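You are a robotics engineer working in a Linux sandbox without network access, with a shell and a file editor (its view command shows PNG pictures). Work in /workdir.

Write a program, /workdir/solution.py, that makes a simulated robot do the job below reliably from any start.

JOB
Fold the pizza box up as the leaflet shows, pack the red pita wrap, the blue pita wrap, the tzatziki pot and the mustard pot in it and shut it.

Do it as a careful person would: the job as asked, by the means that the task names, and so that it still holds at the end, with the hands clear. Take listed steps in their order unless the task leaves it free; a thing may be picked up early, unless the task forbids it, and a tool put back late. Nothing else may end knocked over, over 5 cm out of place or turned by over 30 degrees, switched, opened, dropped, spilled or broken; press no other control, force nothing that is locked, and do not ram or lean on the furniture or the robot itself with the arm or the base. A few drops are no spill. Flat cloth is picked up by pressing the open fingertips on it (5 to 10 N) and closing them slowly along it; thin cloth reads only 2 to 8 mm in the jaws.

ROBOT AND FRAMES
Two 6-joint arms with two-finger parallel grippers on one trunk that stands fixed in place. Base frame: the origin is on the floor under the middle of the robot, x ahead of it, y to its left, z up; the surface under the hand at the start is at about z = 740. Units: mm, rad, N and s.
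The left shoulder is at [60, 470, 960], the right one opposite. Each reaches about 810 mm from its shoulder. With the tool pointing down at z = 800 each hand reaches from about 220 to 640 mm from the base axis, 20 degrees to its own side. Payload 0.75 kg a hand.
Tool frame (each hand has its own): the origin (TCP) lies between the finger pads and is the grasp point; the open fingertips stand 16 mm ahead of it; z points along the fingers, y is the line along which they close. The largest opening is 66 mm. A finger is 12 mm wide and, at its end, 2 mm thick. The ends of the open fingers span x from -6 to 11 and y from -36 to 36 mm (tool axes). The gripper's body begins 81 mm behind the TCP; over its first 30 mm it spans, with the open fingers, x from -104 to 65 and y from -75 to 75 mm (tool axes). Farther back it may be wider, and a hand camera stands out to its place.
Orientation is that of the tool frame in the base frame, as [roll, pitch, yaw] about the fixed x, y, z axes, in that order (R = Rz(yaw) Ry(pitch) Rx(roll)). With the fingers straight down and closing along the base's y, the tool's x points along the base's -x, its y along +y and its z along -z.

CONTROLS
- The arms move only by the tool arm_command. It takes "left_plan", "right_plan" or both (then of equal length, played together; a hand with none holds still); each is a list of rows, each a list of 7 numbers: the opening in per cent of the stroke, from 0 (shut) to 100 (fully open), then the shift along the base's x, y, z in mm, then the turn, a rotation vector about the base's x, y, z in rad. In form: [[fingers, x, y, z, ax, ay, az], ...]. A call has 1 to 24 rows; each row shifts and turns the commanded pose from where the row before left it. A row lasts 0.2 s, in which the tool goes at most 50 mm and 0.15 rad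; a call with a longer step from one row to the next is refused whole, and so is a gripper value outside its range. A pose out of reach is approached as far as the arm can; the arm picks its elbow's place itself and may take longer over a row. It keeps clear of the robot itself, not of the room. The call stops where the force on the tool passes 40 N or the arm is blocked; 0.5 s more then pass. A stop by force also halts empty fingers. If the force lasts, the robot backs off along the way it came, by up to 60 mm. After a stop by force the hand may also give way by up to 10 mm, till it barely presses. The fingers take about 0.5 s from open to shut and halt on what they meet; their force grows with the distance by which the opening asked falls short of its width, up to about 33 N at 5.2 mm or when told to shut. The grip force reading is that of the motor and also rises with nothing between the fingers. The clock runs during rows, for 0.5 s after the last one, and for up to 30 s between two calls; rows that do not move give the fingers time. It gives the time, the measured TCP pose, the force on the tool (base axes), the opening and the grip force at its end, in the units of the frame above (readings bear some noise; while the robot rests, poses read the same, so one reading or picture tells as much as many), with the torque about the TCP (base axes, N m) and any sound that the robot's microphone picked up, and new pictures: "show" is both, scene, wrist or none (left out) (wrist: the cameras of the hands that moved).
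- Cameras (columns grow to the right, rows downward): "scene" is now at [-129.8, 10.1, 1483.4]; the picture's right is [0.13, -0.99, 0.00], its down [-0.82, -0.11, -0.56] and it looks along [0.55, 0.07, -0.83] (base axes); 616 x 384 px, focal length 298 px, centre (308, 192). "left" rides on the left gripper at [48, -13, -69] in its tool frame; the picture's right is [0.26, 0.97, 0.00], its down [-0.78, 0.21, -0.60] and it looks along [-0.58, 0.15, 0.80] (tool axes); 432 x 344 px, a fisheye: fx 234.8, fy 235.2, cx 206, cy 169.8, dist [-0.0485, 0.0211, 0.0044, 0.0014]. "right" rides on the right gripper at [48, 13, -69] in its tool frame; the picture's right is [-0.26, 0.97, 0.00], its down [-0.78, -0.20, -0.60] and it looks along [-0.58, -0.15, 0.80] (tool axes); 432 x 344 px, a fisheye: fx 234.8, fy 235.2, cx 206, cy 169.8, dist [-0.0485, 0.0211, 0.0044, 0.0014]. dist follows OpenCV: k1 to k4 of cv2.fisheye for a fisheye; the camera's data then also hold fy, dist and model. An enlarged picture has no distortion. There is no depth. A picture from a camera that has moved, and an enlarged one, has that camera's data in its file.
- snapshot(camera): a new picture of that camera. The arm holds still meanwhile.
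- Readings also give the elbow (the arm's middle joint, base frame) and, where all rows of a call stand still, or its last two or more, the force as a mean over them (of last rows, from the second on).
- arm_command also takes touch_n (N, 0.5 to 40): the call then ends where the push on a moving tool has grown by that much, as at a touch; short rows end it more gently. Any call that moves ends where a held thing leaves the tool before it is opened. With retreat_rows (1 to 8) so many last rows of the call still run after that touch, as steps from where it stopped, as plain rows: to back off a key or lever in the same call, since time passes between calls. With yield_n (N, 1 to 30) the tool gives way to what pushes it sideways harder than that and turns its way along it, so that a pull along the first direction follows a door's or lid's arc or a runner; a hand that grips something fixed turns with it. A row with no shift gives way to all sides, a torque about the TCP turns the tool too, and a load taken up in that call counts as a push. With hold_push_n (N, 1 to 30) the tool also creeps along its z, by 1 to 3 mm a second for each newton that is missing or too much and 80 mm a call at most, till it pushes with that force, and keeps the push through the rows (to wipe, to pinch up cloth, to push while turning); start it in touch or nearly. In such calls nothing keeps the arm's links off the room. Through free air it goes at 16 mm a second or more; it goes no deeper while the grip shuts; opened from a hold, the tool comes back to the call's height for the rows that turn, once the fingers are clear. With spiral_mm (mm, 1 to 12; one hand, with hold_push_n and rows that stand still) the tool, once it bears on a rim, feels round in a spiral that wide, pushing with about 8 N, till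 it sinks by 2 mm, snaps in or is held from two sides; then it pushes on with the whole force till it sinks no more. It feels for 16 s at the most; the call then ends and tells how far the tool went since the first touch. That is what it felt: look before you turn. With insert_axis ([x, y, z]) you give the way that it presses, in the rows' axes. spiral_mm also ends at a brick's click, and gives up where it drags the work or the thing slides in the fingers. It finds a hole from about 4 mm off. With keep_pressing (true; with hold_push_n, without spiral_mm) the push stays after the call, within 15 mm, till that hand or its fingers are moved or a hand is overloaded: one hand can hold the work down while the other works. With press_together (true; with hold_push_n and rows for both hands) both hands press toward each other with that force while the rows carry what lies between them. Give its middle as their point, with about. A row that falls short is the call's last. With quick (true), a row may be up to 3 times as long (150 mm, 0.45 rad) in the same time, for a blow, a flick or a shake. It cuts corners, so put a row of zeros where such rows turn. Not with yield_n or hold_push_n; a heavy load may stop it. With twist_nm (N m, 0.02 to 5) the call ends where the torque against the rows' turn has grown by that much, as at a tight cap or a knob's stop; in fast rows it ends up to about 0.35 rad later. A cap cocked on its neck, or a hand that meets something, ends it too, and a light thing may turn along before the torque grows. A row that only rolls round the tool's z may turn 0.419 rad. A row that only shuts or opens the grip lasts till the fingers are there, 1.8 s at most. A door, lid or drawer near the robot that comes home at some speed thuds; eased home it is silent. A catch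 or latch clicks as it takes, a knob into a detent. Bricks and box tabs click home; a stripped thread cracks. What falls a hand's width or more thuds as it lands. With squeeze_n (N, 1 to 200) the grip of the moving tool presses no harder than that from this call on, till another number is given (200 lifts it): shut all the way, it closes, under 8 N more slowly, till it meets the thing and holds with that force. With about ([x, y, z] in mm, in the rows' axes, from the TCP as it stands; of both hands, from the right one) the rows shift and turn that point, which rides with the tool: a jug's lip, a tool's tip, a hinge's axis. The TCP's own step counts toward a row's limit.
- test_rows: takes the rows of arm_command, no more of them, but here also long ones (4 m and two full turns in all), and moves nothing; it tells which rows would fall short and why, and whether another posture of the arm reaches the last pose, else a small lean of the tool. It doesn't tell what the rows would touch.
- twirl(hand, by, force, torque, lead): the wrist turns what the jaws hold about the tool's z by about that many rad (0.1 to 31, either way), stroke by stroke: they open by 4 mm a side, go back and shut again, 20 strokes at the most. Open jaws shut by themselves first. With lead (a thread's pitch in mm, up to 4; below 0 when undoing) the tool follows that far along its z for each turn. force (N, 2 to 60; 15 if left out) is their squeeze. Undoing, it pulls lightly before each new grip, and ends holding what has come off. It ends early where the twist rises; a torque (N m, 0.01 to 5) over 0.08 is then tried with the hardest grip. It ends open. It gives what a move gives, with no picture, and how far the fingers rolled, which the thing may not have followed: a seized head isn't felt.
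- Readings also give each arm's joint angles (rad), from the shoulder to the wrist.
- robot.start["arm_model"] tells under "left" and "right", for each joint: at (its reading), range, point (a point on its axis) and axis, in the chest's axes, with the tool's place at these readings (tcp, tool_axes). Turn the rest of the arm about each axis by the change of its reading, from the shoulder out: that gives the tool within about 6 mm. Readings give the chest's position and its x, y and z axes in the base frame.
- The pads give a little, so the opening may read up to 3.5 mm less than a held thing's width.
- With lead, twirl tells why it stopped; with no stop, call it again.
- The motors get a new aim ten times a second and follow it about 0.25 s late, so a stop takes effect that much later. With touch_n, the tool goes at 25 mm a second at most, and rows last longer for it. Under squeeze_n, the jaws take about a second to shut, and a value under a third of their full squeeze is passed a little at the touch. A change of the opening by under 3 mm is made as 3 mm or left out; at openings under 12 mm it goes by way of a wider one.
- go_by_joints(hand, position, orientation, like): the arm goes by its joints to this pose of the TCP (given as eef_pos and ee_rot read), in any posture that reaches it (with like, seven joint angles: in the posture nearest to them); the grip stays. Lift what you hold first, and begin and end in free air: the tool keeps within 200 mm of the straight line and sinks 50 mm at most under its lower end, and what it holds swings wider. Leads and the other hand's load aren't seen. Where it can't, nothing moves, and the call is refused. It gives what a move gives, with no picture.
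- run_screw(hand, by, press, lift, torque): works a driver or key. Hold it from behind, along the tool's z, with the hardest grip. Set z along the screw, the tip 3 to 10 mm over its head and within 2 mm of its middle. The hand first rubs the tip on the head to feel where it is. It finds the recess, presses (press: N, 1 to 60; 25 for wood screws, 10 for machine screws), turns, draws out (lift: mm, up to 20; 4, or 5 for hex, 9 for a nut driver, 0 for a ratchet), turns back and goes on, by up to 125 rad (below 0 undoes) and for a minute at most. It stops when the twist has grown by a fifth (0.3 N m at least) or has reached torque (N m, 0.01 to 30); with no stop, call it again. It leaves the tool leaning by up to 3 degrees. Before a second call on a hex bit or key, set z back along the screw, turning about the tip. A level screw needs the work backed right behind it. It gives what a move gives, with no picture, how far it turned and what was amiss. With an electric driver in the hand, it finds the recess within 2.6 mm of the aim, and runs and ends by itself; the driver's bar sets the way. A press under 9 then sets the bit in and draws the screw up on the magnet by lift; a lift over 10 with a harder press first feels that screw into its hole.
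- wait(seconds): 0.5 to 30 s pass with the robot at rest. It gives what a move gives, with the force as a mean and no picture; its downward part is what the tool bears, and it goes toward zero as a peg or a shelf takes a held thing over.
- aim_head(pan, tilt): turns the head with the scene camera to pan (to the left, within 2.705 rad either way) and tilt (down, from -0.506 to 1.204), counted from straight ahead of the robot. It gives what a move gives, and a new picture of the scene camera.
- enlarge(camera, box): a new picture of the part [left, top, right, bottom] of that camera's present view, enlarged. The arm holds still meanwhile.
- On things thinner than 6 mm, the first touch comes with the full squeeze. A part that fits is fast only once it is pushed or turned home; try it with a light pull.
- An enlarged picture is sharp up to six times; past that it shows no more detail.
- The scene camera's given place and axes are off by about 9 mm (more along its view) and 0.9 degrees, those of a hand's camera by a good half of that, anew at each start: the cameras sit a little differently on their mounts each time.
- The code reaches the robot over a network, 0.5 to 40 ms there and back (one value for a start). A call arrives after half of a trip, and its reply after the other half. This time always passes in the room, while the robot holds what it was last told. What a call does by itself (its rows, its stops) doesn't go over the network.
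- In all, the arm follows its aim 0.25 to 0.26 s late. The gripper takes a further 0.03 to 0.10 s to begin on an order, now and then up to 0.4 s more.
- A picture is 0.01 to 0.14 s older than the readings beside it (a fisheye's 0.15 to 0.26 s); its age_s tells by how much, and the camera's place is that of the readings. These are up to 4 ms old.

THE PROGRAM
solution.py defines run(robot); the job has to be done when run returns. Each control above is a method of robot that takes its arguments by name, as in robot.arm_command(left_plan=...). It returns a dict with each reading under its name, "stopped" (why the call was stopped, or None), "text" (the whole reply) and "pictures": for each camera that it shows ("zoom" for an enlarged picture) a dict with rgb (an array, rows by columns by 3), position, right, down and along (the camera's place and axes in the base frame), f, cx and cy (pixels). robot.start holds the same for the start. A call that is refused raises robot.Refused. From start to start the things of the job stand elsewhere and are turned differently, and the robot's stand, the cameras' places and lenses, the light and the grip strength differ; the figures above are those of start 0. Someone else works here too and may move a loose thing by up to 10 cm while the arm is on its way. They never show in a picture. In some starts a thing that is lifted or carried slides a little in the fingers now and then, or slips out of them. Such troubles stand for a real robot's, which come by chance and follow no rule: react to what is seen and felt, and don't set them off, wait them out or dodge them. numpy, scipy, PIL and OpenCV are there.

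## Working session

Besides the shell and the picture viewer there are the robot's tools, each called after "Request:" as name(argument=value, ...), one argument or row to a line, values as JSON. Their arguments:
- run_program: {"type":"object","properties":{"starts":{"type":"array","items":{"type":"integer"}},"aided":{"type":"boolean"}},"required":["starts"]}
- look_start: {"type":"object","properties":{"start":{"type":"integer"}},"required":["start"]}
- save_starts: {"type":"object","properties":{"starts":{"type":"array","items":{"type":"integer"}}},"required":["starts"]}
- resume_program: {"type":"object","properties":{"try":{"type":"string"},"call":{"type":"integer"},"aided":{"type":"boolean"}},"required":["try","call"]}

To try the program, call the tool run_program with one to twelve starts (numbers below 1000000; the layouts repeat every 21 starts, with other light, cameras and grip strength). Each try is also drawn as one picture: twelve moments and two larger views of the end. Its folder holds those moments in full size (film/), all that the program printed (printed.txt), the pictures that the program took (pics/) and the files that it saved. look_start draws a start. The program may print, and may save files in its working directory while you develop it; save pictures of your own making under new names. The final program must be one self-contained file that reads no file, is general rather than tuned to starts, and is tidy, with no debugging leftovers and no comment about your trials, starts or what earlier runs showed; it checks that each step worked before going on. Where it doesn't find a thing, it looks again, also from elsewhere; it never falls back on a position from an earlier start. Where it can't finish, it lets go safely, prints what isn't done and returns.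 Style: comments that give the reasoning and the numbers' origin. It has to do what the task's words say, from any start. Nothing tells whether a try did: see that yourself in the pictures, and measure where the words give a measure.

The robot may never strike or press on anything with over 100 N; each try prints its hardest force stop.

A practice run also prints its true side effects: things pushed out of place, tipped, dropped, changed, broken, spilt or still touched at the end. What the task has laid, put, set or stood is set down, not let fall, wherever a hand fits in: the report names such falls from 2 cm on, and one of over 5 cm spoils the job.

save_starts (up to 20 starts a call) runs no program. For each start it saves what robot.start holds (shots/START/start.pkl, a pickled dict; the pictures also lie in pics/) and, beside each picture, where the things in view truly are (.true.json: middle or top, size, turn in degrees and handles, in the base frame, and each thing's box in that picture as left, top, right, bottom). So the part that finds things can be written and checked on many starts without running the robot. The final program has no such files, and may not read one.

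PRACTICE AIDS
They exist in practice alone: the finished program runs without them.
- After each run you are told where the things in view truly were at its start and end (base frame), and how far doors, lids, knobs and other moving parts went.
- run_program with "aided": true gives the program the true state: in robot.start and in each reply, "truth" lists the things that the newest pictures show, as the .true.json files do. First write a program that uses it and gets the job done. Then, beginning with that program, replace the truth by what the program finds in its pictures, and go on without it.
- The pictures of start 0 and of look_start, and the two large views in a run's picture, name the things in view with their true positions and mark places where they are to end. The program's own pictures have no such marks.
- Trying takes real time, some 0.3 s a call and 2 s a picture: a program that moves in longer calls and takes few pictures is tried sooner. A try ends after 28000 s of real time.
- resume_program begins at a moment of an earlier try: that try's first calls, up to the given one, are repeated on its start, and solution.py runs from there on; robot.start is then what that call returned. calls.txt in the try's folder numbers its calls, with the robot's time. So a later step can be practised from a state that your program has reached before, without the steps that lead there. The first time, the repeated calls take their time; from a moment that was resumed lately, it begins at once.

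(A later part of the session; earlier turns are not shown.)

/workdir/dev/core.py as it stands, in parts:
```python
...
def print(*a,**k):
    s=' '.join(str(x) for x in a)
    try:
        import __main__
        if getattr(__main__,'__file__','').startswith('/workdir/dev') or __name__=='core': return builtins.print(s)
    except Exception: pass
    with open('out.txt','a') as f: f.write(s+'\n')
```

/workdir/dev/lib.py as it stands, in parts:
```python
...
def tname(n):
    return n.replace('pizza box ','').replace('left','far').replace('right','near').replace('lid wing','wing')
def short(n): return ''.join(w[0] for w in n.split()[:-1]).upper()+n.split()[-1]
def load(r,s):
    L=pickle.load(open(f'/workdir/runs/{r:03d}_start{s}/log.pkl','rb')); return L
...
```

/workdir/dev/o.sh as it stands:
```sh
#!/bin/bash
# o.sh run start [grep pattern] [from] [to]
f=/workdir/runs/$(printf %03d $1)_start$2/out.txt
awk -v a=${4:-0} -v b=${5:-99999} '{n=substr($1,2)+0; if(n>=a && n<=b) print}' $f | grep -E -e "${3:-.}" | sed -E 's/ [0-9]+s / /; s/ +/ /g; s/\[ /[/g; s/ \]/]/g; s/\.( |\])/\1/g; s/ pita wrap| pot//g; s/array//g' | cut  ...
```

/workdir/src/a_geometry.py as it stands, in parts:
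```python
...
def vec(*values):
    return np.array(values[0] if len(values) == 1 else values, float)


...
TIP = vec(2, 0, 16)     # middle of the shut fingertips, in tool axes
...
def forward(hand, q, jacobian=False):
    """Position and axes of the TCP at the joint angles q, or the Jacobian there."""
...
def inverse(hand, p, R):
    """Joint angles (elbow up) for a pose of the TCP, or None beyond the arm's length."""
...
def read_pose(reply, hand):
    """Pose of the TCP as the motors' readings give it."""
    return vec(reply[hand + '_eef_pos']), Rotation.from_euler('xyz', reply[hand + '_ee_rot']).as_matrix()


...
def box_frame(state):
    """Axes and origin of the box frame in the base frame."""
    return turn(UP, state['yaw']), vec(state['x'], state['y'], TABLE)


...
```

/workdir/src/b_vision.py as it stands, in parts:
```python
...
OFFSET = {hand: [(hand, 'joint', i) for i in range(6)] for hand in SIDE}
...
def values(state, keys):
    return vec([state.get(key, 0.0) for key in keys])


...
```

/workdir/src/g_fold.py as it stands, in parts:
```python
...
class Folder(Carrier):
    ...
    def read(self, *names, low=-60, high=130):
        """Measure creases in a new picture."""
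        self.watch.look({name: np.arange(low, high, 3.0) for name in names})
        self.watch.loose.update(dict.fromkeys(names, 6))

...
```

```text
lift the far side: the far side stands at only 17 degrees
raise the front wall: stopped in row 6 (left hand): the force on the tool passed its limit at 40 N (the readings are from after the stop); the commanded pose is now the measured one
raise the front wall: the wall top stands at only 1 degrees
latch the tabs: the tabs have not both clicked
latch the tabs: the tabs have not both clicked
latch the tabs: the tabs have not both clicked
latch the tabs: the tabs have not both clicked
Not done: latch the tabs, fold the back wall, lift the lid flap, lift the far wing, lift the near wing, fold the far wing, fold the near wing, fold the lid flap, lower the tray, pack the red pita wrap, pack the blue pita wrap, pack the tzatziki pot, pack the mustard pot, shut the lid

start 10: the program ran to its end; ended at 1043 s after 653 calls; force stops 0; side effects: none; picture: runs/068_start10/film.png
truly, at the start (base frame, mm): pizza box middle [408.0, 85.0, 741.0], turned -170.0 degrees; red pita wrap middle [602.0, 453.0, 757.0], turned 82.0 degrees; pizza box inside top [408.0, 83.0, 743.0], turned -170.0 degrees; blue pita wrap middle [431.0, -432.0, 757.0], turned -120.0 degrees; tzatziki pot middle [712.0, 215.0, 756.0], turned 75.0 degrees; mustard pot middle [306.0, -360.0, 756.0], turned -164.0 degrees; pizza box front wall middle [385.0, 214.0, 741.0], turned to -0.0 degrees (shut 90.0, open 0.0); pizza box wall top middle [380.0, 242.0, 741.0], turned to 0.0 degrees (shut 90.0, open 0.0); pizza box inner wall middle [376.0, 269.0, 741.0], turned to 0.0 degrees (shut 90.0, open 0.0); pizza box right lid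 wing middle [338.0, -192.0, 741.0], turned to 0.0 degrees (shut 90.0, open 0.0); pizza box right back ear middle [306.0, -66.0, 741.0], turned to 0.0 degrees (shut 90.0, open 0.0); pizza box right front ear middle [261.0, 194.0, 741.0], turned to -0.0 degrees (shut 90.0, open 0.0); pizza box right side middle [283.0, 63.0, 741.0], turned to 0.0 degrees (shut 90.0, open 0.0); pizza box left front ear middle [509.0, 237.0, 741.0], turned to -0.0 degrees (shut 90.0, open 0.0); pizza box lid middle [452.0, -169.0, 741.0], turned to 0.0 degrees (shut 90.0, open 0.0); pizza box back wall middle [430.0, -44.0, 741.0], turned to -0.0 degrees (shut 90.0, open 0.0)
truly, at the end (base frame, mm): pizza box middle [403.0, 149.0, 742.0], turned -180.0 degrees; red pita wrap middle [602.0, 453.0, 757.0], turned 82.0 degrees; pizza box inside top [403.0, 148.0, 743.0], turned -180.0 degrees; blue pita wrap middle [431.0, -432.0, 757.0], turned -120.0 degrees; tzatziki pot middle [712.0, 215.0, 756.0], turned 75.0 degrees; mustard pot middle [292.0, -393.0, 756.0], turned -25.0 degrees; pizza box inner wall middle [403.0, 289.0, 801.0], turned to 65.1 degrees (shut 90.0, open 0.0); pizza box wall top middle [403.0, 296.0, 776.0], turned to 4.9 degrees (shut 90.0, open 0.0); pizza box right front ear middle [330.0, 255.0, 766.0], turned to 85.4 degrees (shut 90.0, open 0.0); pizza box front wall middle [403.0, 275.0, 758.0], turned to 40.9 degrees (shut 90.0, open 0.0); pizza box left front ear middle [475.0, 255.0, 766.0], turned to 85.6 degrees (shut 90.0, open 0.0); pizza box lid flap middle [403.0, -229.0, 742.0], turned to 0.2 degrees (shut 90.0, open 0.0); pizza box right side middle [301.0, 149.0, 766.0], turned to 89.1 degrees (shut 90.0, open 0.0); pizza box left side middle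 [505.0, 149.0, 766.0], turned to 89.2 degrees (shut 90.0, open 0.0); pizza box right lid wing middle [286.0, -111.0, 742.0], turned to 0.1 degrees (shut 90.0, open 0.0); pizza box lid middle [403.0, -108.0, 741.0], turned to 0.0 degrees (shut 90.0, open 0.0)
truly, parts that move: pizza box front wall turns from 90 (shut) to 0 (open) degrees: -0 at the start, -0.2 to 90.5 on the way, 40.9 at the end; pizza box wall top turns from 90 (shut) to 0 (open) degrees: 0 at the start, -1.2 to 18.3 on the way, 4.9 at the end; pizza box inner wall turns from 90 (shut) to 0 (open) degrees: 0 at the start, -0.3 to 121.6 on the way, 65.1 at the end; pizza box right lid wing turns from 90 (shut) to 0 (open) degrees: 0 at the start, 0 to 0.2 on the way, 0.1 at the end; pizza box right back ear turns from 90 (shut) to 0 (open) degrees: 0 at the start, -77.7 to 145.9 on the way, 85.7 at the end; pizza box right front ear turns from 90 (shut) to 0 (open) degrees: -0 at the start, -77.7 to 129.3 on the way, 85.4 at the end; pizza box right side turns from 90 (shut) to 0 (open) degrees: 0 at the start, 0 to 160.6 on the way, 89.1 at the end; pizza box left front ear turns from 90 (shut) to 0 (open) degrees: -0 at the start, -78.9 to 139.2 on the way, 85.6 at the end
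lift the far side: the far side stands at only 13 degrees
lift the far side: the far side stands at only 18 degrees
raise the front wall: stopped in row 16 (left hand): the held thing left the tool; the commanded pose is now the measured one
latch the tabs: the tabs have not both clicked
latch the tabs: the tabs have not both clicked
latch the tabs: the tabs have not both clicked
latch the tabs: the tabs have not both clicked
Not done: latch the tabs, fold the back wall, lift the lid flap, lift the far wing, lift the near wing, fold the far wing, fold the near wing, fold the lid flap, lower the tray, pack the red pita wrap, pack the blue pita wrap, pack the tzatziki pot, pack the mustard pot, shut the lid

start 11: the program ran to its end; ended at 1459 s after 890 calls; force stops 0; side effects: none; picture: runs/068_start11/film.png
truly, at the start (base frame, mm): pizza box middle [415.0, 114.0, 741.0], turned 170.0 degrees; red pita wrap middle [405.0, 453.0, 757.0], turned 175.0 degrees; pizza box inside top [414.0, 113.0, 743.0], turned 170.0 degrees; blue pita wrap middle [396.0, -459.0, 757.0], turned 44.0 degrees; tzatziki pot middle [617.0, 306.0, 756.0], turned -23.0 degrees; mustard pot middle [651.0, -441.0, 756.0], turned 7.0 degrees; pizza box lid middle [371.0, -139.0, 741.0], turned to 0.0 degrees (shut 90.0, open 0.0); pizza box lid flap middle [351.0, -259.0, 741.0], turned to 0.0 degrees (shut 90.0, open 0.0); pizza box left lid wing middle [485.0, -162.0, 741.0], turned to 0.0 degrees (shut 90.0, open 0.0); pizza box right lid wing middle [256.0, -123.0, 741.0], turned to 0.0 degrees (shut 90.0, open 0.0); pizza box back wall middle [393.0, -15.0, 741.0], turned to -0.0 degrees (shut 90.0, open 0.0); pizza box left back ear middle [517.0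, -36.0, 741.0], turned to 0.0 degrees (shut 90.0, open 0.0); pizza box right side middle [290.0, 136.0, 741.0], turned to 0.0 degrees (shut 90.0, open 0.0); pizza box right back ear middle [268.0, 7.0, 741.0], turned to 0.0 degrees (shut 90.0, open 0.0); pizza box right front ear middle [313.0, 266.0, 741.0], turned to -0.0 degrees (shut 90.0, open 0.0); pizza box front wall middle [437.0, 244.0, 741.0], turned to -0.0 degrees (shut 90.0, open 0.0)
truly, at the end (base frame, mm): pizza box middle [393.0, -177.0, 741.0], turned -170.0 degrees; red pita wrap middle [446.0, -172.0, 760.0], turned 11.0 degrees; pizza box inside top [394.0, -179.0, 743.0], turned -170.0 degrees; blue pita wrap middle [343.0, -191.0, 760.0], turned 9.0 degrees; tzatziki pot middle [573.0, 434.0, 756.0], turned -34.0 degrees; mustard pot middle [651.0, -441.0, 756.0], turned 7.0 degrees; pizza box right lid wing middle [337.0, -453.0, 760.0], turned to 67.1 degrees (shut 90.0, open 0.0); pizza box lid flap middle [458.0, -533.0, 762.0], turned to 82.9 degrees (shut 90.0, open 0.0); pizza box lid middle [440.0, -431.0, 742.0], turned to -0.7 degrees (shut 90.0, open 0.0); pizza box right back ear middle [339.0, -294.0, 766.0], turned to 86.3 degrees (shut 90.0, open 0.0); pizza box back wall middle [417.0, -307.0, 742.0], turned to 0.6 degrees (shut 90.0, open 0.0); pizza box left lid wing middle [540.0, -416.0, 761.0], turned to 77.9 degrees (shut 90.0, open 0.0); pizza box left back ear middle [485.0, -267.0, 766.0], turned to 86.6 degrees (shut 90.0, open 0.0); pizza box right side middle [293.0, -196.0, 766.0], turned to 89.8 degrees (shut 90.0, open 0.0); pizza box left side middle [493.0, -159.0, 766.0], turned to 89.8 degrees (shut 90.0, open 0.0); battery charger middle [370.0, 880.0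, 839.0], turned -180.0 degrees
truly, parts that move: pizza box lid turns from 90 (shut) to 0 (open) degrees: 0 at the start, -2.8 to 0.7 on the way, -0.7 at the end; pizza box lid flap turns from 90 (shut) to 0 (open) degrees: 0 at the start, 0 to 172 on the way, 82.9 at the end; pizza box left lid wing turns from 90 (shut) to 0 (open) degrees: 0 at the start, 0 to 132.3 on the way, 77.9 at the end; pizza box right lid wing turns from 90 (shut) to 0 (open) degrees: 0 at the start, 0 to 131.2 on the way, 67.1 at the end; pizza box back wall turns from 90 (shut) to 0 (open) degrees: -0 at the start, -0.8 to 91.4 on the way, 0.6 at the end; pizza box left back ear turns from 90 (shut) to 0 (open) degrees: 0 at the start, -78.8 to 147.8 on the way, 86.6 at the end; pizza box right side turns from 90 (shut) to 0 (open) degrees: 0 at the start, 0 to 158.8 on the way, 89.8 at the end; pizza box right back ear turns from 90 (shut) to 0 (open) degrees: 0 at the start, -72 to 147.3 on the way, 86.3 at the end
lift the near side: the near side stands at only 17 degrees
fold the far wing: the far wing stands at only 58 degrees
pack the blue pita wrap: the box is not to be seen as expected
pack the blue pita wrap: the box is not to be seen as expected
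pack the tzatziki pot: no hand can carry the tzatziki pot there
pack the tzatziki pot: no hand can carry the tzatziki pot there
pack the tzatziki pot: the box is not to be seen as expected
pack the tzatziki pot: no hand can carry the tzatziki pot there
Not done: pack the tzatziki pot, pack the mustard pot, shut the lid

start 15: the program ran to its end; ended at 875 s after 520 calls; force stops 0; side effects: none; picture: runs/068_start15/film.png
truly, at the start (base frame, mm): pizza box middle [387.0, 89.0, 741.0], turned -173.0 degrees; red pita wrap middle [630.0, 296.0, 757.0], turned -109.0 degrees; pizza box inside top [387.0, 87.0, 743.0], turned -173.0 degrees; blue pita wrap middle [484.0, -448.0, 757.0], turned -135.0 degrees; tzatziki pot middle [394.0, 420.0, 756.0], turned -174.0 degrees; mustard pot middle [276.0, -344.0, 756.0], turned 5.0 degrees; pizza box front wall middle [371.0, 219.0, 741.0], turned to -0.0 degrees (shut 90.0, open 0.0); pizza box wall top middle [368.0, 247.0, 741.0], turned to 0.0 degrees (shut 90.0, open 0.0); pizza box inner wall middle [364.0, 274.0, 741.0], turned to 0.0 degrees (shut 90.0, open 0.0); pizza box left front ear middle [496.0, 236.0, 741.0], turned to -0.0 degrees (shut 90.0, open 0.0); pizza box right front ear middle [246.0, 205.0, 741.0], turned to -0.0 degrees (shut 90.0, open 0.0); pizza box left side middle [512.0, 104.0, 741.0], turned to 0.0 degrees (shut 90.0, open 0.0); pizza box right side middle [261.0, 74.0, 741.0], turned to 0.0 degrees (shut 90.0, open 0.0); pizza box right back ear middle [277.0, -56.0, 741.0], turned to 0.0 degrees (shut 90.0, open 0.0); pizza box back wall middle [402.0, -41.0, 741.0], turned to -0.0 degrees (shut 90.0, open 0.0); pizza box right lid wing middle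 [302.0, -184.0, 741.0], turned to 0.0 degrees (shut 90.0, open 0.0)
truly, at the end (base frame, mm): pizza box middle [398.0, 147.0, 742.0], turned -180.0 degrees; red pita wrap middle [586.0, 426.0, 757.0], turned -90.0 degrees; pizza box inside top [398.0, 145.0, 743.0], turned -180.0 degrees; blue pita wrap middle [484.0, -448.0, 757.0], turned -135.0 degrees; tzatziki pot middle [295.0, 429.0, 756.0], turned 169.0 degrees; mustard pot middle [294.0, -394.0, 756.0], turned -7.0 degrees; pizza box inner wall middle [397.0, 287.0, 799.0], turned to 68.9 degrees (shut 90.0, open 0.0); pizza box wall top middle [397.0, 294.0, 775.0], turned to 6.0 degrees (shut 90.0, open 0.0); pizza box front wall middle [397.0, 273.0, 757.0], turned to 38.8 degrees (shut 90.0, open 0.0); pizza box right front ear middle [324.0, 253.0, 767.0], turned to 83.4 degrees (shut 90.0, open 0.0); light bulb middle [150.0, 670.0, 1060.0], turned 90.0 degrees; pizza box left front ear middle [471.0, 254.0, 767.0], turned to 83.5 degrees (shut 90.0, open 0.0); pizza box lid flap middle [401.0, -232.0, 742.0], turned to 0.1 degrees (shut 90.0, open 0.0); pizza box right side middle [296.0, 146.0, 766.0], turned to 87.7 degrees (shut 90.0, open 0.0); pizza box left side middle [501.0, 147.0, 766.0], turned to 87.8 degrees (shut 90.0, open 0.0); pizza box right lid wing middle [284.0, -115.0, 742.0], turned to 0.1 degrees (shut 90.0, open 0.0)
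truly, parts that move: pizza box front wall turns from 90 (shut) to 0 (open) degrees: -0 at the start, -0.2 to 90.5 on the way, 38.8 at the end; pizza box wall top turns from 90 (shut) to 0 (open) degrees: 0 at the start, -1.2 to 18.8 on the way, 6 at the end; pizza box inner wall turns from 90 (shut) to 0 (open) degrees: 0 at the start, -0.3 to 126.4 on the way, 68.9 at the end; pizza box left front ear turns from 90 (shut) to 0 (open) degrees: -0 at the start, -77.2 to 138 on the way, 83.5 at the end; pizza box right front ear turns from 90 (shut) to 0 (open) degrees: -0 at the start, -74.9 to 127.3 on the way, 83.4 at the end; pizza box left side turns from 90 (shut) to 0 (open) degrees: 0 at the start, 0 to 160.5 on the way, 87.8 at the end; pizza box right side turns from 90 (shut) to 0 (open) degrees: 0 at the start, 0 to 159.7 on the way, 87.7 at the end; pizza box right back ear turns from 90 (shut) to 0 (open) degrees: 0 at the start, -74.8 to 149.1 on the way, 87.7 at the end
latch the tabs: the tabs have not both clicked
latch the tabs: the tabs have not both clicked
latch the tabs: the tabs have not both clicked
latch the tabs: the tabs have not both clicked
Not done: latch the tabs, fold the back wall, lift the lid flap, lift the far wing, lift the near wing, fold the far wing, fold the near wing, fold the lid flap, lower the tray, pack the red pita wrap, pack the blue pita wrap, pack the tzatziki pot, pack the mustard pot, shut the lid

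start 16: the program ran to its end; ended at 1630 s after 1009 calls; force stops 0; side effects: none; picture: runs/068_start16/film.png
truly, at the start (base frame, mm): pizza box middle [381.0, 103.0, 741.0], turned -164.0 degrees; red pita wrap middle [288.0, 561.0, 757.0], turned -142.0 degrees; pizza box inside top [381.0, 101.0, 743.0], turned -164.0 degrees; blue pita wrap middle [472.0, -403.0, 757.0], turned 158.0 degrees; tzatziki pot middle [270.0, 373.0, 756.0], turned -76.0 degrees; mustard pot middle [293.0, -365.0, 756.0], turned -3.0 degrees; pizza box right back ear middle [296.0, -58.0, 741.0], turned to 0.0 degrees (shut 90.0, open 0.0); pizza box right lid wing middle [342.0, -180.0, 741.0], turned to 0.0 degrees (shut 90.0, open 0.0); pizza box left front ear middle [465.0, 265.0, 741.0], turned to -0.0 degrees (shut 90.0, open 0.0); pizza box back wall middle [418.0, -23.0, 741.0], turned to -0.0 degrees (shut 90.0, open 0.0); pizza box lid middle [453.0, -144.0, 741.0], turned to 0.0 degrees (shut 90.0, open 0.0); pizza box inner wall middle [329.0, 282.0, 741.0], turned to 0.0 degrees (shut 90.0, open 0.0); pizza box wall top middle [337.0, 256.0, 741.0], turned to 0.0 degrees (shut 90.0, open 0.0); pizza box front wall middle [344.0, 229.0, 741.0], turned to -0.0 degrees (shut 90.0, open 0.0); pizza box right side middle [260.0, 68.0, 741.0], turned to 0.0 degrees (shut 90.0, open 0.0); pizza box left side middle [502.0, 138.0, 741.0], turned to 0.0 degrees (shut 90.0, open 0.0)
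truly, at the end (base frame, mm): pizza box middle [401.0, 99.0, 741.0], turned -178.0 degrees; red pita wrap middle [455.0, 100.0, 760.0], turned 2.0 degrees; pizza box inside top [401.0, 97.0, 743.0], turned -178.0 degrees; blue pita wrap middle [352.0, 89.0, 760.0], turned 2.0 degrees; tzatziki pot middle [402.0, 139.0, 759.0], turned 50.0 degrees; mustard pot middle [401.0, 51.0, 759.0], turned -122.0 degrees; pizza box lid flap middle [414.0, -230.0, 852.0], turned to 103.0 degrees (shut 90.0, open 0.0); pizza box wall top middle [398.0, 202.0, 791.0], turned to 84.0 degrees (shut 90.0, open 0.0); pizza box front wall middle [397.0, 206.0, 766.0], turned to 89.4 degrees (shut 90.0, open 0.0); pizza box inner wall middle [398.0, 198.0, 767.0], turned to 95.1 degrees (shut 90.0, open 0.0); pizza box right lid wing middle [310.0, -147.0, 817.0], turned to 78.4 degrees (shut 90.0, open 0.0); pizza box lid middle [411.0, -147.0, 798.0], turned to -2.6 degrees (shut 90.0, open 0.0); pizza box left lid wing middle [512.0, -140.0, 817.0], turned to 77.5 degrees (shut 90.0, open 0.0); pizza box right side middle [299.0, 95.0, 766.0], turned to 89.0 degrees (shut 90.0, open 0.0); pizza box left side middle [503.0, 103.0, 766.0], turned to 89.0 degrees (shut 90.0, open 0.0)
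truly, parts that move: pizza box right back ear turns from 90 (shut) to 0 (open) degrees: 0 at the start, -70 to 146.5 on the way, 85.8 at the end; pizza box right lid wing turns from 90 (shut) to 0 (open) degrees: 0 at the start, 0 to 134.1 on the way, 78.4 at the end; pizza box left front ear turns from 90 (shut) to 0 (open) degrees: -0 at the start, -78.9 to 137.5 on the way, 89.6 at the end; pizza box back wall turns from 90 (shut) to 0 (open) degrees: -0 at the start, -0.5 to 91.5 on the way, 23.9 at the end; pizza box lid turns from 90 (shut) to 0 (open) degrees: 0 at the start, -2.6 to 0.3 on the way, -2.6 at the end; pizza box inner wall turns from 90 (shut) to 0 (open) degrees: 0 at the start, -0.1 to 110.1 on the way, 95.1 at the end; pizza box wall top turns from 90 (shut) to 0 (open) degrees: 0 at the start, -0.6 to 84.9 on the way, 84 at the end; pizza box front wall turns from 90 (shut) to 0 (open) degrees: -0 at the start, -0.2 to 90.6 on the way, 89.4 at the end
lift the near side: the near side stands at only 15 degrees
lift the far side: the far side stands at only 12 degrees
lift the far side: the far side stands at only 17 degrees
pack the mustard pot: the mustard pot is not to be seen
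pack the mustard pot: the mustard pot is not to be seen
pack the mustard pot: the mustard pot is not to be seen
pack the mustard pot: the mustard pot is not to be seen
Not done: pack the mustard pot, shut the lid

start 18: the program ran to its end; ended at 1268 s after 760 calls; force stops 0; side effects: none; picture: runs/068_start18/film.png
truly, at the start (base frame, mm): pizza box middle [397.0, 43.0, 741.0], turned 161.0 degrees; red pita wrap middle [612.0, 403.0, 757.0], turned 76.0 degrees; pizza box inside top [397.0, 42.0, 743.0], turned 161.0 degrees; blue pita wrap middle [503.0, -300.0, 757.0], turned 105.0 degrees; tzatziki pot middle [462.0, 444.0, 756.0], turned -73.0 degrees; mustard pot middle [439.0, -423.0, 756.0], turned -36.0 degrees; pizza box back wall middle [354.0, -80.0, 741.0], turned to -0.0 degrees (shut 90.0, open 0.0); pizza box lid middle [312.0, -199.0, 741.0], turned to 0.0 degrees (shut 90.0, open 0.0); pizza box right back ear middle [235.0, -38.0, 741.0], turned to 0.0 degrees (shut 90.0, open 0.0); pizza box right lid wing middle [201.0, -164.0, 741.0], turned to 0.0 degrees (shut 90.0, open 0.0); pizza box left back ear middle [473.0, -122.0, 741.0], turned to 0.0 degrees (shut 90.0, open 0.0); pizza box left lid wing middle [421.0, -241.0, 741.0], turned to 0.0 degrees (shut 90.0, open 0.0); pizza box right front ear middle [323.0, 210.0, 741.0], turned to -0.0 degrees (shut 90.0, open 0.0); pizza box wall top middle [450.0, 194.0, 741.0], turned to 0.0 degrees (shut 90.0, open 0.0); pizza box front wall middle [441.0, 167.0, 741.0], turned to -0.0 degrees (shut 90.0, open 0.0); pizza box inner wall middle [459.0, 219.0, 741.0], turned to 0.0 degrees (shut 90.0, open 0.0)
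truly, at the end (base frame, mm): pizza box middle [399.0, 86.0, 741.0], turned -180.0 degrees; red pita wrap middle [612.0, 403.0, 757.0], turned 76.0 degrees; pizza box inside top [399.0, 85.0, 743.0], turned -180.0 degrees; blue pita wrap middle [560.0, -419.0, 757.0], turned -46.0 degrees; tzatziki pot middle [512.0, 495.0, 756.0], turned -88.0 degrees; mustard pot middle [439.0, -423.0, 756.0], turned -36.0 degrees; pizza box lid flap middle [399.0, -242.0, 853.0], turned to 102.7 degrees (shut 90.0, open 0.0); pizza box wall top middle [399.0, 190.0, 791.0], turned to 89.2 degrees (shut 90.0, open 0.0); pizza box right front ear middle [326.0, 190.0, 766.0], turned to 89.6 degrees (shut 90.0, open 0.0); pizza box front wall middle [399.0, 193.0, 766.0], turned to 89.4 degrees (shut 90.0, open 0.0); pizza box inner wall middle [399.0, 186.0, 767.0], turned to 90.0 degrees (shut 90.0, open 0.0); pizza box right lid wing middle [298.0, -156.0, 818.0], turned to 75.9 degrees (shut 90.0, open 0.0); pizza box lid middle [399.0, -159.0, 799.0], turned to -1.8 degrees (shut 90.0, open 0.0); pizza box left lid wing middle [503.0, -155.0, 817.0], turned to 70.0 degrees (shut 90.0, open 0.0); pizza box right side middle [297.0, 86.0, 766.0], turned to 89.7 degrees (shut 90.0, open 0.0)
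truly, parts that move: pizza box back wall turns from 90 (shut) to 0 (open) degrees: -0 at the start, -1.2 to 91.3 on the way, 23.7 at the end; pizza box lid turns from 90 (shut) to 0 (open) degrees: 0 at the start, -1.8 to 0.6 on the way, -1.8 at the end; pizza box right back ear turns from 90 (shut) to 0 (open) degrees: 0 at the start, -75.2 to 144.8 on the way, 85 at the end; pizza box right lid wing turns from 90 (shut) to 0 (open) degrees: 0 at the start, 0 to 130 on the way, 75.9 at the end; pizza box left back ear turns from 90 (shut) to 0 (open) degrees: 0 at the start, -78.9 to 148.7 on the way, 87 at the end; pizza box left lid wing turns from 90 (shut) to 0 (open) degrees: 0 at the start, 0 to 121.5 on the way, 70 at the end; pizza box right front ear turns from 90 (shut) to 0 (open) degrees: -0 at the start, -75.2 to 134.6 on the way, 89.6 at the end; pizza box wall top turns from 90 (shut) to 0 (open) degrees: 0 at the start, -0.9 to 97.3 on the way, 89.2 at the end
lift the near side: the near side stands at only 13 degrees
pack the red pita wrap: the box is not to be seen as expected
pack the red pita wrap: the box is not to be seen as expected
pack the red pita wrap: the box is not to be seen as expected
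pack the red pita wrap: the box is not to be seen as expected
Not done: pack the red pita wrap, pack the blue pita wrap, pack the tzatziki pot, pack the mustard pot, shut the lid

start 19: the program ran to its end; ended at 1760 s after 1094 calls; force stops 1, the hardest at 40 N; side effects: none; picture: runs/068_start19/film.png
truly, at the start (base frame, mm): pizza box middle [435.0, 197.0, 741.0], turned 152.0 degrees; red pita wrap middle [514.0, 484.0, 757.0], turned 130.0 degrees; pizza box inside top [434.0, 196.0, 743.0], turned 152.0 degrees; blue pita wrap middle [682.0, -397.0, 757.0], turned 4.0 degrees; tzatziki pot middle [310.0, 435.0, 756.0], turned 20.0 degrees; mustard pot middle [315.0, -333.0, 756.0], turned -50.0 degrees; pizza box front wall middle [496.0, 313.0, 741.0], turned to -0.0 degrees (shut 90.0, open 0.0); pizza box wall top middle [509.0, 338.0, 741.0], turned to -0.0 degrees (shut 90.0, open 0.0); pizza box right front ear middle [385.0, 373.0, 741.0], turned to -0.0 degrees (shut 90.0, open 0.0); pizza box inner wall middle [522.0, 362.0, 741.0], turned to 0.0 degrees (shut 90.0, open 0.0); pizza box right side middle [323.0, 256.0, 741.0], turned to 0.0 degrees (shut 90.0, open 0.0); pizza box left front ear middle [608.0, 255.0, 741.0], turned to -0.0 degrees (shut 90.0, open 0.0); pizza box left side middle [547.0, 138.0, 741.0], turned to 0.0 degrees (shut 90.0, open 0.0); pizza box back wall middle [374.0, 81.0, 741.0], turned to -0.0 degrees (shut 90.0, open 0.0); pizza box right back ear middle [263.0, 140.0, 741.0], turned to 0.0 degrees (shut 90.0, open 0.0); pizza box lid middle [315.0, -30.0, 741.0], turned to 0.0 degrees (shut 90.0, open 0.0)
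truly, at the end (base frame, mm): pizza box middle [374.0, 112.0, 741.0], turned 165.0 degrees; red pita wrap middle [423.0, 97.0, 760.0], turned -15.0 degrees; pizza box inside top [373.0, 111.0, 743.0], turned 165.0 degrees; blue pita wrap middle [329.0, 109.0, 760.0], turned 171.0 degrees; tzatziki pot middle [384.0, 144.0, 759.0], turned -76.0 degrees; mustard pot middle [309.0, -393.0, 756.0], turned -116.0 degrees; pizza box lid flap middle [288.0, -212.0, 839.0], turned to 102.7 degrees (shut 90.0, open 0.0); pizza box wall top middle [400.0, 212.0, 791.0], turned to 89.3 degrees (shut 90.0, open 0.0); pizza box front wall middle [401.0, 215.0, 766.0], turned to 89.4 degrees (shut 90.0, open 0.0); pizza box inner wall middle [399.0, 209.0, 767.0], turned to 89.9 degrees (shut 90.0, open 0.0); pizza box left lid wing middle [409.0, -152.0, 809.0], turned to 76.5 degrees (shut 90.0, open 0.0); pizza box lid middle [310.0, -129.0, 790.0], turned to -2.4 degrees (shut 90.0, open 0.0); pizza box right side middle [275.0, 138.0, 766.0], turned to 89.3 degrees (shut 90.0, open 0.0); pizza box right lid wing middle [213.0, -101.0, 809.0], turned to 78.1 degrees (shut 90.0, open 0.0); pizza box left side middle [472.0, 86.0, 766.0], turned to 89.6 degrees (shut 90.0, open 0.0)
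truly, parts that move: pizza box front wall turns from 90 (shut) to 0 (open) degrees: -0 at the start, -0.2 to 90.6 on the way, 89.4 at the end; pizza box wall top turns from 90 (shut) to 0 (open) degrees: -0 at the start, -0.1 to 97.4 on the way, 89.3 at the end; pizza box right front ear turns from 90 (shut) to 0 (open) degrees: -0 at the start, -74.6 to 135.2 on the way, 89.6 at the end; pizza box inner wall turns from 90 (shut) to 0 (open) degrees: 0 at the start, -0.3 to 109.3 on the way, 89.9 at the end; pizza box right side turns from 90 (shut) to 0 (open) degrees: 0 at the start, 0 to 159.6 on the way, 89.3 at the end; pizza box left front ear turns from 90 (shut) to 0 (open) degrees: -0 at the start, -78.9 to 138.2 on the way, 89.6 at the end; pizza box left side turns from 90 (shut) to 0 (open) degrees: 0 at the start, 0 to 161 on the way, 89.6 at the end; pizza box back wall turns from 90 (shut) to 0 (open) degrees: -0 at the start, -0.2 to 91.5 on the way, 20.4 at the end
lift the near side: stopped in row 9 (left hand): the force on the tool passed its limit at 40 N (the readings are from after the stop); the commanded pose is now the measured one
lift the near side: the near side stands at only 14 degrees
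pack the mustard pot: no hand can carry the mustard pot there
pack the mustard pot: no hand can carry the mustard pot there
pack the mustard pot: no hand can carry the mustard pot there
pack the mustard pot: no hand can carry the mustard pot there
Not done: pack the mustard pot, shut the lid

start 20: the program ran to its end; ended at 1279 s after 784 calls; force stops 0; side effects: none; picture: runs/068_start20/film.png
truly, at the start (base frame, mm): pizza box middle [433.0, 134.0, 741.0], turned 174.0 degrees; red pita wrap middle [529.0, 485.0, 757.0], turned -78.0 degrees; pizza box inside top [433.0, 132.0, 743.0], turned 174.0 degrees; blue pita wrap middle [485.0, -350.0, 757.0], turned 26.0 degrees; tzatziki pot middle [379.0, 525.0, 756.0], turned 124.0 degrees; mustard pot middle [248.0, -264.0, 756.0], turned -35.0 degrees; pizza box right back ear middle [295.0, 17.0, 741.0], turned to 0.0 degrees (shut 90.0, open 0.0); pizza box back wall middle [420.0, 3.0, 741.0], turned to -0.0 degrees (shut 90.0, open 0.0); pizza box right lid wing middle [291.0, -114.0, 741.0], turned to 0.0 degrees (shut 90.0, open 0.0); pizza box lid middle [407.0, -122.0, 741.0], turned to 0.0 degrees (shut 90.0, open 0.0); pizza box right side middle [308.0, 147.0, 741.0], turned to 0.0 degrees (shut 90.0, open 0.0); pizza box right front ear middle [321.0, 278.0, 741.0], turned to -0.0 degrees (shut 90.0, open 0.0); pizza box left back ear middle [545.0, -9.0, 741.0], turned to 0.0 degrees (shut 90.0, open 0.0); pizza box wall top middle [449.0, 292.0, 741.0], turned to 0.0 degrees (shut 90.0, open 0.0); pizza box front wall middle [446.0, 265.0, 741.0], turned to -0.0 degrees (shut 90.0, open 0.0); pizza box inner wall middle [452.0, 320.0, 741.0], turned to 0.0 degrees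 (shut 90.0, open 0.0)
truly, at the end (base frame, mm): pizza box middle [406.0, 95.0, 741.0], turned 179.0 degrees; red pita wrap middle [534.0, 487.0, 757.0], turned -180.0 degrees; pizza box inside top [406.0, 93.0, 743.0], turned 179.0 degrees; blue pita wrap middle [487.0, -398.0, 757.0], turned 90.0 degrees; tzatziki pot middle [379.0, 525.0, 756.0], turned 124.0 degrees; mustard pot middle [286.0, -397.0, 756.0], turned -17.0 degrees; pizza box lid flap middle [403.0, -252.0, 856.0], turned to 49.4 degrees (shut 90.0, open 0.0); pizza box wall top middle [407.0, 198.0, 791.0], turned to 88.3 degrees (shut 90.0, open 0.0); pizza box right front ear middle [335.0, 199.0, 766.0], turned to 89.6 degrees (shut 90.0, open 0.0); pizza box front wall middle [407.0, 201.0, 766.0], turned to 89.4 degrees (shut 90.0, open 0.0); light bulb middle [150.0, 720.0, 1060.0], turned 90.0 degrees; pizza box inner wall middle [407.0, 194.0, 767.0], turned to 90.9 degrees (shut 90.0, open 0.0); pizza box right lid wing middle [303.0, -146.0, 818.0], turned to 77.1 degrees (shut 90.0, open 0.0); pizza box lid middle [404.0, -151.0, 799.0], turned to -1.8 degrees (shut 90.0, open 0.0); pizza box left lid wing middle [506.0, -148.0, 818.0], turned to 75.4 degrees (shut 90.0, open 0.0); pizza box right side middle [305.0, 96.0, 766.0], turned to 89.7 degrees (shut 90.0, open 0.0)
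truly, parts that move: pizza box right back ear turns from 90 (shut) to 0 (open) degrees: 0 at the start, -73.5 to 145.4 on the way, 85 at the end; pizza box back wall turns from 90 (shut) to 0 (open) degrees: -0 at the start, -0.1 to 91.3 on the way, 23.6 at the end; pizza box right lid wing turns from 90 (shut) to 0 (open) degrees: 0 at the start, 0 to 131.8 on the way, 77.1 at the end; pizza box lid turns from 90 (shut) to 0 (open) degrees: 0 at the start, -1.8 to 0.3 on the way, -1.8 at the end; pizza box right side turns from 90 (shut) to 0 (open) degrees: 0 at the start, 0 to 159.3 on the way, 89.7 at the end; pizza box right front ear turns from 90 (shut) to 0 (open) degrees: -0 at the start, -73.5 to 132.8 on the way, 89.6 at the end; pizza box left back ear turns from 90 (shut) to 0 (open) degrees: 0 at the start, -78.9 to 146.1 on the way, 85.6 at the end; pizza box wall top turns from 90 (shut) to 0 (open) degrees: 0 at the start, -0.1 to 97.4 on the way, 88.3 at the end
lift the far side: the far side stands at only 12 degrees
fold the far wing: the far wing stands at only 28 degrees
fold the near wing: the near wing stands at only 0 degrees
fold the near wing: the box is not to be seen as expected
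fold the near wing: the box is not to be seen as expected
fold the near wing: the box is not to be seen as expected
Not done: fold the near wing, fold the lid flap, lower the tray, pack the red pita wrap, pack the blue pita wrap, pack the tzatziki pot, pack the mustard pot, shut the lid
```

```bash
cd /workdir; for s in 2 6 7 10 15 1 5 11 16 18 19 20; do echo "-- $s"; dev/o.sh 68 $s 'pry wall top|look!.*(Wtop|Fwall)=|front grip|front raised|rolled|pinch |rubbed' | sed -E 's/wrist=.*out=[^|]*//; s/(N|F)(F|B)ear=[0-9]+ ?//g; s/(N|F)side=[0-9]+ ?//g; s/look! \[[^]]*\] q=[0-9.]+ \[[^]]*\]/L/' | cut -c6-150 | tr '\n' ';' ; echo; done
```

```text
-- 2
pry wall top | seat d=11 g=59.4 -0.2/0.0 [22: g=49.9 d=6 49.9] Wtop=1;L Wtop=2/1;pry wall top | seat d=9 g=59.4 -0.3/-0.2 [22: g=52.4 d=5 50.2] Wtop=1 | seat d=7 g=51.0 [38: g=49.3 d=7 49.1] Wtop=1;L Wtop=13/0 Iwall=0/14;front grip 2.0 Iwall=27;front raised 1.8 [2.7 -5.7 3.3] Fwall=86;L Fwall=46/49 /84;rolled [-0.7 3.1 -9.8] Iwall=107 Wtop=26 Fwall=89 ;pinch 34.8 [-5.5 94.2 6] Iwall=120 Wtop=14 Fwall=89 ;rubbed 32.1 [-6.1 96.6 2] Iwall=122 Wtop=19 Fwall=89 ;
-- 6
pry wall top | seat d=11 g=62.1 -0.2/-0.2 [22: g=54.2 d=6 49.9] Wtop=1 | seat d=8 g=51.2 [38: g=49.4 d=8 49.3] Wtop=1;L Wtop=12/0 Iwall=0/14;front grip 2.2 Iwall=26;front raised 1.9 [1 -6.6 4] Fwall=86;L Fwall=47/48;rolled [0.7 3.2 -7.1] Iwall=109 Wtop=25 Fwall=89 ;pinch 38.1 [-3.8 91.6 8.6] Iwall=112 Wtop=16 Fwall=87 ;rubbed 34.9 [-4.4 95.8 0.3] Iwall=123 Wtop=17 Fwall=88 ;
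-- 7
pry wall top | seat d=6 g=53.9 -0.0/-0.1 [22: g=48.5 d=5 48.5] Wtop=-0;L Wtop=0/-0;pry wall top | seat d=10 g=61.8 -0.2/-0.0 [22: g=49.9 d=3 49.9] Wtop=0;L Wtop=1/0;pry wall top | seat d=12 g=61.8 -0.2/0.1 [22: g=48.6 d=5 48.6] Wtop=-0;L Wtop=1/-0;pry wall top | seat d=10 g=61.8 -0.2/0.0 [22: g=53.0 d=5 49.8] Wtop=1 | seat d=4 g=50.9 [38: g=49.0 d=5 49.0] Wtop=1;L Wtop=13/0 Iwall=0/17;front grip 1.9 Iwall=29;front raised 1.8 [2.1 -4.4 4.5] Fwall=88;L Fwall=48/49;rolled [0.4 2.6 -5.8] Iwall=118 Wtop=20 Fwall=90 ;pinch 37.6 [-3.7 91.9 9.6] Iwall=116 Wtop=9 Fwall=86 ;rubbed 36.5 [-3.9 95.6 1.7] Iwall=123 Wtop=12 Fwall=86 ;
-- 10
pry wall top | seat d=10 g=64.8 [38: g=56.6 d=10 55.8] Wtop=1;L Wtop=22/1 Iwall=0/27;front grip 2.0 Iwall=34;front raised 2.0 [2.6 -5.7 4.9] Fwall=89;L Fwall=48/50 /85;rolled [1.1 1.9 -4.9] Iwall=120 Wtop=18 Fwall=90 ;pinch 38.0 [-2.9 93.3 9.4] Iwall=114 Wtop=9 Fwall=84 ;rubbed 35.0 [-3.5 95.8 2.1] Iwall=122 Wtop=12 Fwall=85 ;
-- 15
pry wall top | seat d=5 g=46.2 0.2/-0.2 0.1/-0.1 [22: g=44.5 d=4 44.5] Wtop=0;L Wtop=5/0;pry wall top | seat d=6 g=58.5 0.0/-0.2 [22: g=51.7 d=3 49.6] Wtop=0 | seat d=5 g=50.7 [38: g=48.6 d=5 48.6] Wtop=1;L Wtop=16/1 Iwall=0/17;front grip 2.0 Iwall=30;front raised 1.7 [2.1 -3.6 4.1] Fwall=88;L Fwall=47/50;rolled [-1.9 3 -10.2] Iwall=114 Wtop=19 Fwall=90 ;pinch 37.1 [-3.3 92.4 9.8] Iwall=118 Wtop=10 Fwall=87 ;rubbed 34.0 [-4.1 95.9 2.2] Iwall=126 Wtop=14 Fwall=88 ;
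-- 1
pry wall top | seat d=10 g=61.3 0.0/-0.1 [22: g=59.1 d=10 59.1] Wtop=1 | seat d=8 g=54.3 [38: g=51.0 d=7 50.5] Wtop=9;L Wtop=10/9;front grip 2.4 Iwall=14;front raised 1.9 [1.7 -6 4.6] Fwall=87;L Fwall=49/49;rolled [0.1 -0.3 -1.4] Iwall=47 Wtop=97 Fwall=88 ;pinch 8.4 [0.6 104.2 10] Iwall=109 Wtop=71 Fwall=90 ;rubbed 8.9 [-0.2 104.5 5.1] Iwall=100 Wtop=80 Fwall=90 ;
-- 5
pry wall top | seat d=6 g=59.3 -0.2/0.1 [22: g=52.6 d=1 49.1] Wtop=1 | seat d=2 g=51.1 [38: g=49.1 d=2 49.1] Wtop=1;L Wtop=13/1 Iwall=0/13;front grip 2.3 Iwall=26;front raised 2.0 [2.2 -6 6.6] Fwall=89;L Fwall=48/50;rolled [-1 -0.9 -1.2] Iwall=47 Wtop=98 Fwall=90 ;pinch 9.4 [0.6 103.5 10.4] Iwall=110 Wtop=70 Fwall=90 ;rubbed 9.0 [0.8 104.1 5.8] Iwall=100 Wtop=81 Fwall=90 ;
-- 11
pry wall top | seat d=6 g=57.5 -0.4/-0.5 [22: g=49.1 d=1 49.1] Wtop=0;L Wtop=0/0;pry wall top | seat d=12 g=60.1 -0.1/0.1 [22: g=52.8 d=7 49.9] Wtop=1 | seat d=9 g=50.7 [38: g=48.9 d=10 48.9] Wtop=1;L Wtop=11/1 Iwall=0/13;front grip 2.1 Iwall=28;front raised 1.8 [2.5 -4.7 4.4] Fwall=89;L Fwall=49/50;rolled [0.1 -0.3 -1.8] Iwall=47 Wtop=97 Fwall=88 ;pinch 8.3 [0.6 104 9.2] Iwall=110 Wtop=70 Fwall=90 ;rubbed 8.6 [0.2 104.3 8.2] Iwall=106 Wtop=74 Fwall=90 ;
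-- 16
pry wall top | seat d=10 g=61.5 -0.1/-0.1 [22: g=58.6 d=9 49.9] Wtop=0 | seat d=5 g=51.3 [38: g=49.3 d=5 49.3] Wtop=1;L Wtop=14/1 Iwall=0/14;front grip 2.0 Iwall=27;front raised 2.0 [2.1 -5.5 6.2] Fwall=89;L Fwall=48/50 /84 /81;rolled [-0.2 -1.3 -1.5] Iwall=63 Wtop=82 Fwall=88 ;pinch 8.4 [1.3 104.2 9.6] Iwall=110 Wtop=70 Fwall=90 ;rubbed 9.0 [0.6 104.4 5.5] Iwall=109 Wtop=72 Fwall=90 ;
-- 18
pry wall top | seat d=7 g=57.8 -0.0/-0.2 [22: g=51.6 d=4 50.0] Wtop=0 | seat d=6 g=51.3 [38: g=49.4 d=6 48.9] Wtop=1;L Wtop=12/1 Iwall=0/14;front grip 1.9 Iwall=27;front raised 1.9 [1.2 -5.9 5.5] Fwall=90;L Fwall=49/51;rolled [-1.5 -0.9 -1.8] Iwall=46 Wtop=97 Fwall=89 ;pinch 8.1 [2.8 104.8 9.9] Iwall=109 Wtop=71 Fwall=90 ;rubbed 9.2 [1.5 105.3 5] Iwall=100 Wtop=81 Fwall=90 ;
-- 19
pry wall top | seat d=13 g=60.5 0.3/0.5 0.4/0.4 0.4/0.4 0.6/0.4 [22: g=50.0 d=7 50.0] Wtop=0;L Wtop=-1/0;pry wall top | seat d=10 g=62.0 -0.2/-0.0 [22: g=60.0 d=10 60.0] Wtop=2 | seat d=6 g=53.0 [38: g=49.8 d=5 49.5] Wtop=5;L Wtop=9/5 Iwall=0/9;front grip 2.2 Iwall=20;front raised 2.0 [0.9 -5.6 5.7] Fwall=90;L Fwall=47/50;rolled [-1.3 -0.7 -2.1] Iwall=49 Wtop=97 Fwall=88 ;pinch 8.5 [1 104.8 8.6] Iwall=109 Wtop=71 Fwall=90 ;rubbed 9.0 [-0.1 105.1 4] Iwall=101 Wtop=80 Fwall=90 ;
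-- 20
pry wall top | seat d=15 g=61.8 -0.2/0.1 [22: g=59.8 d=16 59.8] Wtop=1 | seat d=13 g=54.8 [38: g=52.5 d=13 52.0] Wtop=8;L Wtop=13/8;front grip 2.2 Iwall=18;front raised 2.0 [2 -5.7 4.8] Fwall=87;L Fwall=48/49;rolled [-1.1 0.6 -2.8] Iwall=44 Wtop=97 Fwall=88 ;pinch 12.0 [3.2 102.2 11.4] Iwall=104 Wtop=70 Fwall=90 ;rubbed 9.0 [3.1 104.1 7.7] Iwall=100 Wtop=80 Fwall=90 ;
```

```bash
cd /workdir && cat > dev/seq.py <<'E'
"""seq.py run start from to hand names... : compact per call"""
exec(open('/workdir/dev/lib.py').read())
np.set_printoptions(precision=0,suppress=True,linewidth=200)
r,s,a,b=map(int,sys.argv[1:5]); h=sys.argv[5]; N=sys.argv[6:]
L=load(r,s); st=L[a-1]['state']; BR,O=box_frame(st); out=[]
for i in range(a,min(b,len(L))+1):
    e=L[i-1]; R=e['r']
    if e['name'] not in('arm_command','wait'): continue
    p,M=forward(h,inverse(h,*read_pose(R,h))+values(st,OFFSET[h])); A=e['aim'][h]
    T={short(tname(x['name'])):x for x in R.get('truth') or []}
    f=lambda v:','.join(f'{x:.0f}' for x in v)
    out.append(f"#{i}{'w' if e['name']=='wait' else ''} tip {f((p+M@TIP-O)@BR)} lag {f((A[0]-p)@BR)} g{R[h+'_finger_gap']:.0f} F {f(vec(R[h+'_wrist_force'])@BR)} "+' '.join(f"{n}={T[n]['now']:.0f}" if 'now' in T[n] else f"{n}={f(T[n]['centre'])}/{T[n]['yaw']:.0f}t{T[n]['tilt']:.0f}" for n in N if n in T)+f" {R.get('heard') or ''}{(R.get('stopped') or '')[:50]}")
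print('\n'.join(out))
E
for s in 5 6; do a=$(dev/o.sh 68 $s 'front grip' | tail -1 | cut -d' ' -f1 | tr -d '#'); echo start $s; python3 dev/seq.py 68 $s $((a-2)) $((a+19)) left Fwall Wtop Iwall; done
```

```text
start 5
#526 tip -1,179,34 lag 1,-1,2 g26 F 6,2,-4 Fwall=9 Wtop=5 Iwall=20 
#527 tip -2,182,28 lag 2,4,-0 g2 F -5,-5,2 Fwall=8 Wtop=8 Iwall=26 
#529 tip -3,126,82 lag 3,-36,8 g2 F -4,2,-7 Fwall=70 Wtop=3 Iwall=16 
#530 tip -2,100,83 lag 2,-6,7 g2 F -6,7,-7 Fwall=89 Wtop=2 Iwall=14 
#532w tip -2,98,83 lag 2,-4,7 g2 F -3,5,-6 Fwall=90 Wtop=2 Iwall=13 
#533 tip 1,148,77 lag -1,1,4 g20 F 2,-1,2 Fwall=52 Wtop=-1 Iwall=11 
#534 tip -2,174,142 lag 2,1,3 g20 F 1,-0,-5 Fwall=50 Wtop=-0 Iwall=12 
#535 tip -77,320,192 lag -1,2,2 g20 F 5,0,-1 Fwall=50 Wtop=-0 Iwall=12 
#537 tip -6,201,114 lag 4,-2,1 g50 F -5,1,1 Fwall=50 Wtop=-0 Iwall=12 
#538 tip -1,198,74 lag -1,0,-0 g50 F 1,0,3 Fwall=50 Wtop=-0 Iwall=12 
#539 tip -2,198,58 lag -0,0,1 g50 F 0,-0,2 Fwall=50 Wtop=-0 Iwall=12 
#540 tip -3,111,78 lag 1,-4,2 g50 F -4,6,2 Fwall=91 Wtop=9 Iwall=24 
#541 tip -3,93,45 lag 1,-4,2 g50 F 2,0,6 Fwall=90 Wtop=70 Iwall=36 
#542 tip -1,94,24 lag -1,-1,-1 g30 F 1,-4,8 Fwall=90 Wtop=98 Iwall=47 
#544 tip -2,87,10 lag 0,0,-2 g40 F -3,3,6 Fwall=90 Wtop=97 Iwall=43 
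#545 tip -1,102,10 lag -1,1,1 g9 F 1,-4,-3 Fwall=90 Wtop=70 Iwall=109 
#547w tip -2,102,10 lag -0,0,1 g8 F 5,-6,-9 Fwall=90 Wtop=71 Iwall=109 
start 6
#583 tip 1,180,34 lag -1,-2,1 g26 F 6,3,-5 Fwall=9 Wtop=5 Iwall=21 
#584 tip 0,184,29 lag -0,2,-1 g2 F -4,-4,2 Fwall=8 Wtop=7 Iwall=26 
#586 tip -2,127,84 lag 1,-37,6 g2 F -6,3,-6 Fwall=67 Wtop=4 Iwall=18 
#587 tip -1,101,86 lag 1,-7,4 g2 F -6,6,-4 Fwall=86 Wtop=3 Iwall=16 
#589w tip -0,99,87 lag 0,-5,3 g2 F -3,5,-4 Fwall=87 Wtop=2 Iwall=15 
#590 tip -0,150,77 lag -0,-1,3 g20 F 4,0,0 Fwall=51 Wtop=-0 Iwall=13 
#591 tip -0,176,145 lag 0,-2,1 g20 F -1,-1,-4 Fwall=48 Wtop=0 Iwall=13 
#592 tip -78,323,195 lag -1,-0,-1 g20 F 4,0,-0 Fwall=48 Wtop=0 Iwall=13 
#594 tip -4,201,115 lag 0,-2,-0 g50 F -5,1,0 Fwall=48 Wtop=0 Iwall=13 
#595 tip -2,199,75 lag -2,-0,-1 g50 F 1,1,2 Fwall=48 Wtop=0 Iwall=13 
#596 tip -4,199,59 lag -0,-0,0 g50 F 1,0,3 Fwall=48 Wtop=0 Iwall=13 
#597 tip -4,110,77 lag 1,-2,2 g50 F -6,5,2 Fwall=90 Wtop=8 Iwall=25 
#598 tip -5,93,43 lag 2,-4,4 g50 F 1,-0,6 Fwall=90 Wtop=26 Iwall=84 
#599 tip -3,90,30 lag 1,3,-7 g32 F -4,-2,18 Fwall=89 Wtop=25 Iwall=109 
#601 tip -3,86,10 lag 0,1,-2 g40 F -4,1,4 Fwall=88 Wtop=19 Iwall=108 
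#602 tip -6,90,9 lag 4,13,2 g38 F 8,-19,-10 Fwall=87 Wtop=16 Iwall=112 
#604w tip -7,90,8 lag 4,12,3 g37 F 7,-16,-12 Fwall=86 Wtop=16 Iwall=113 
```

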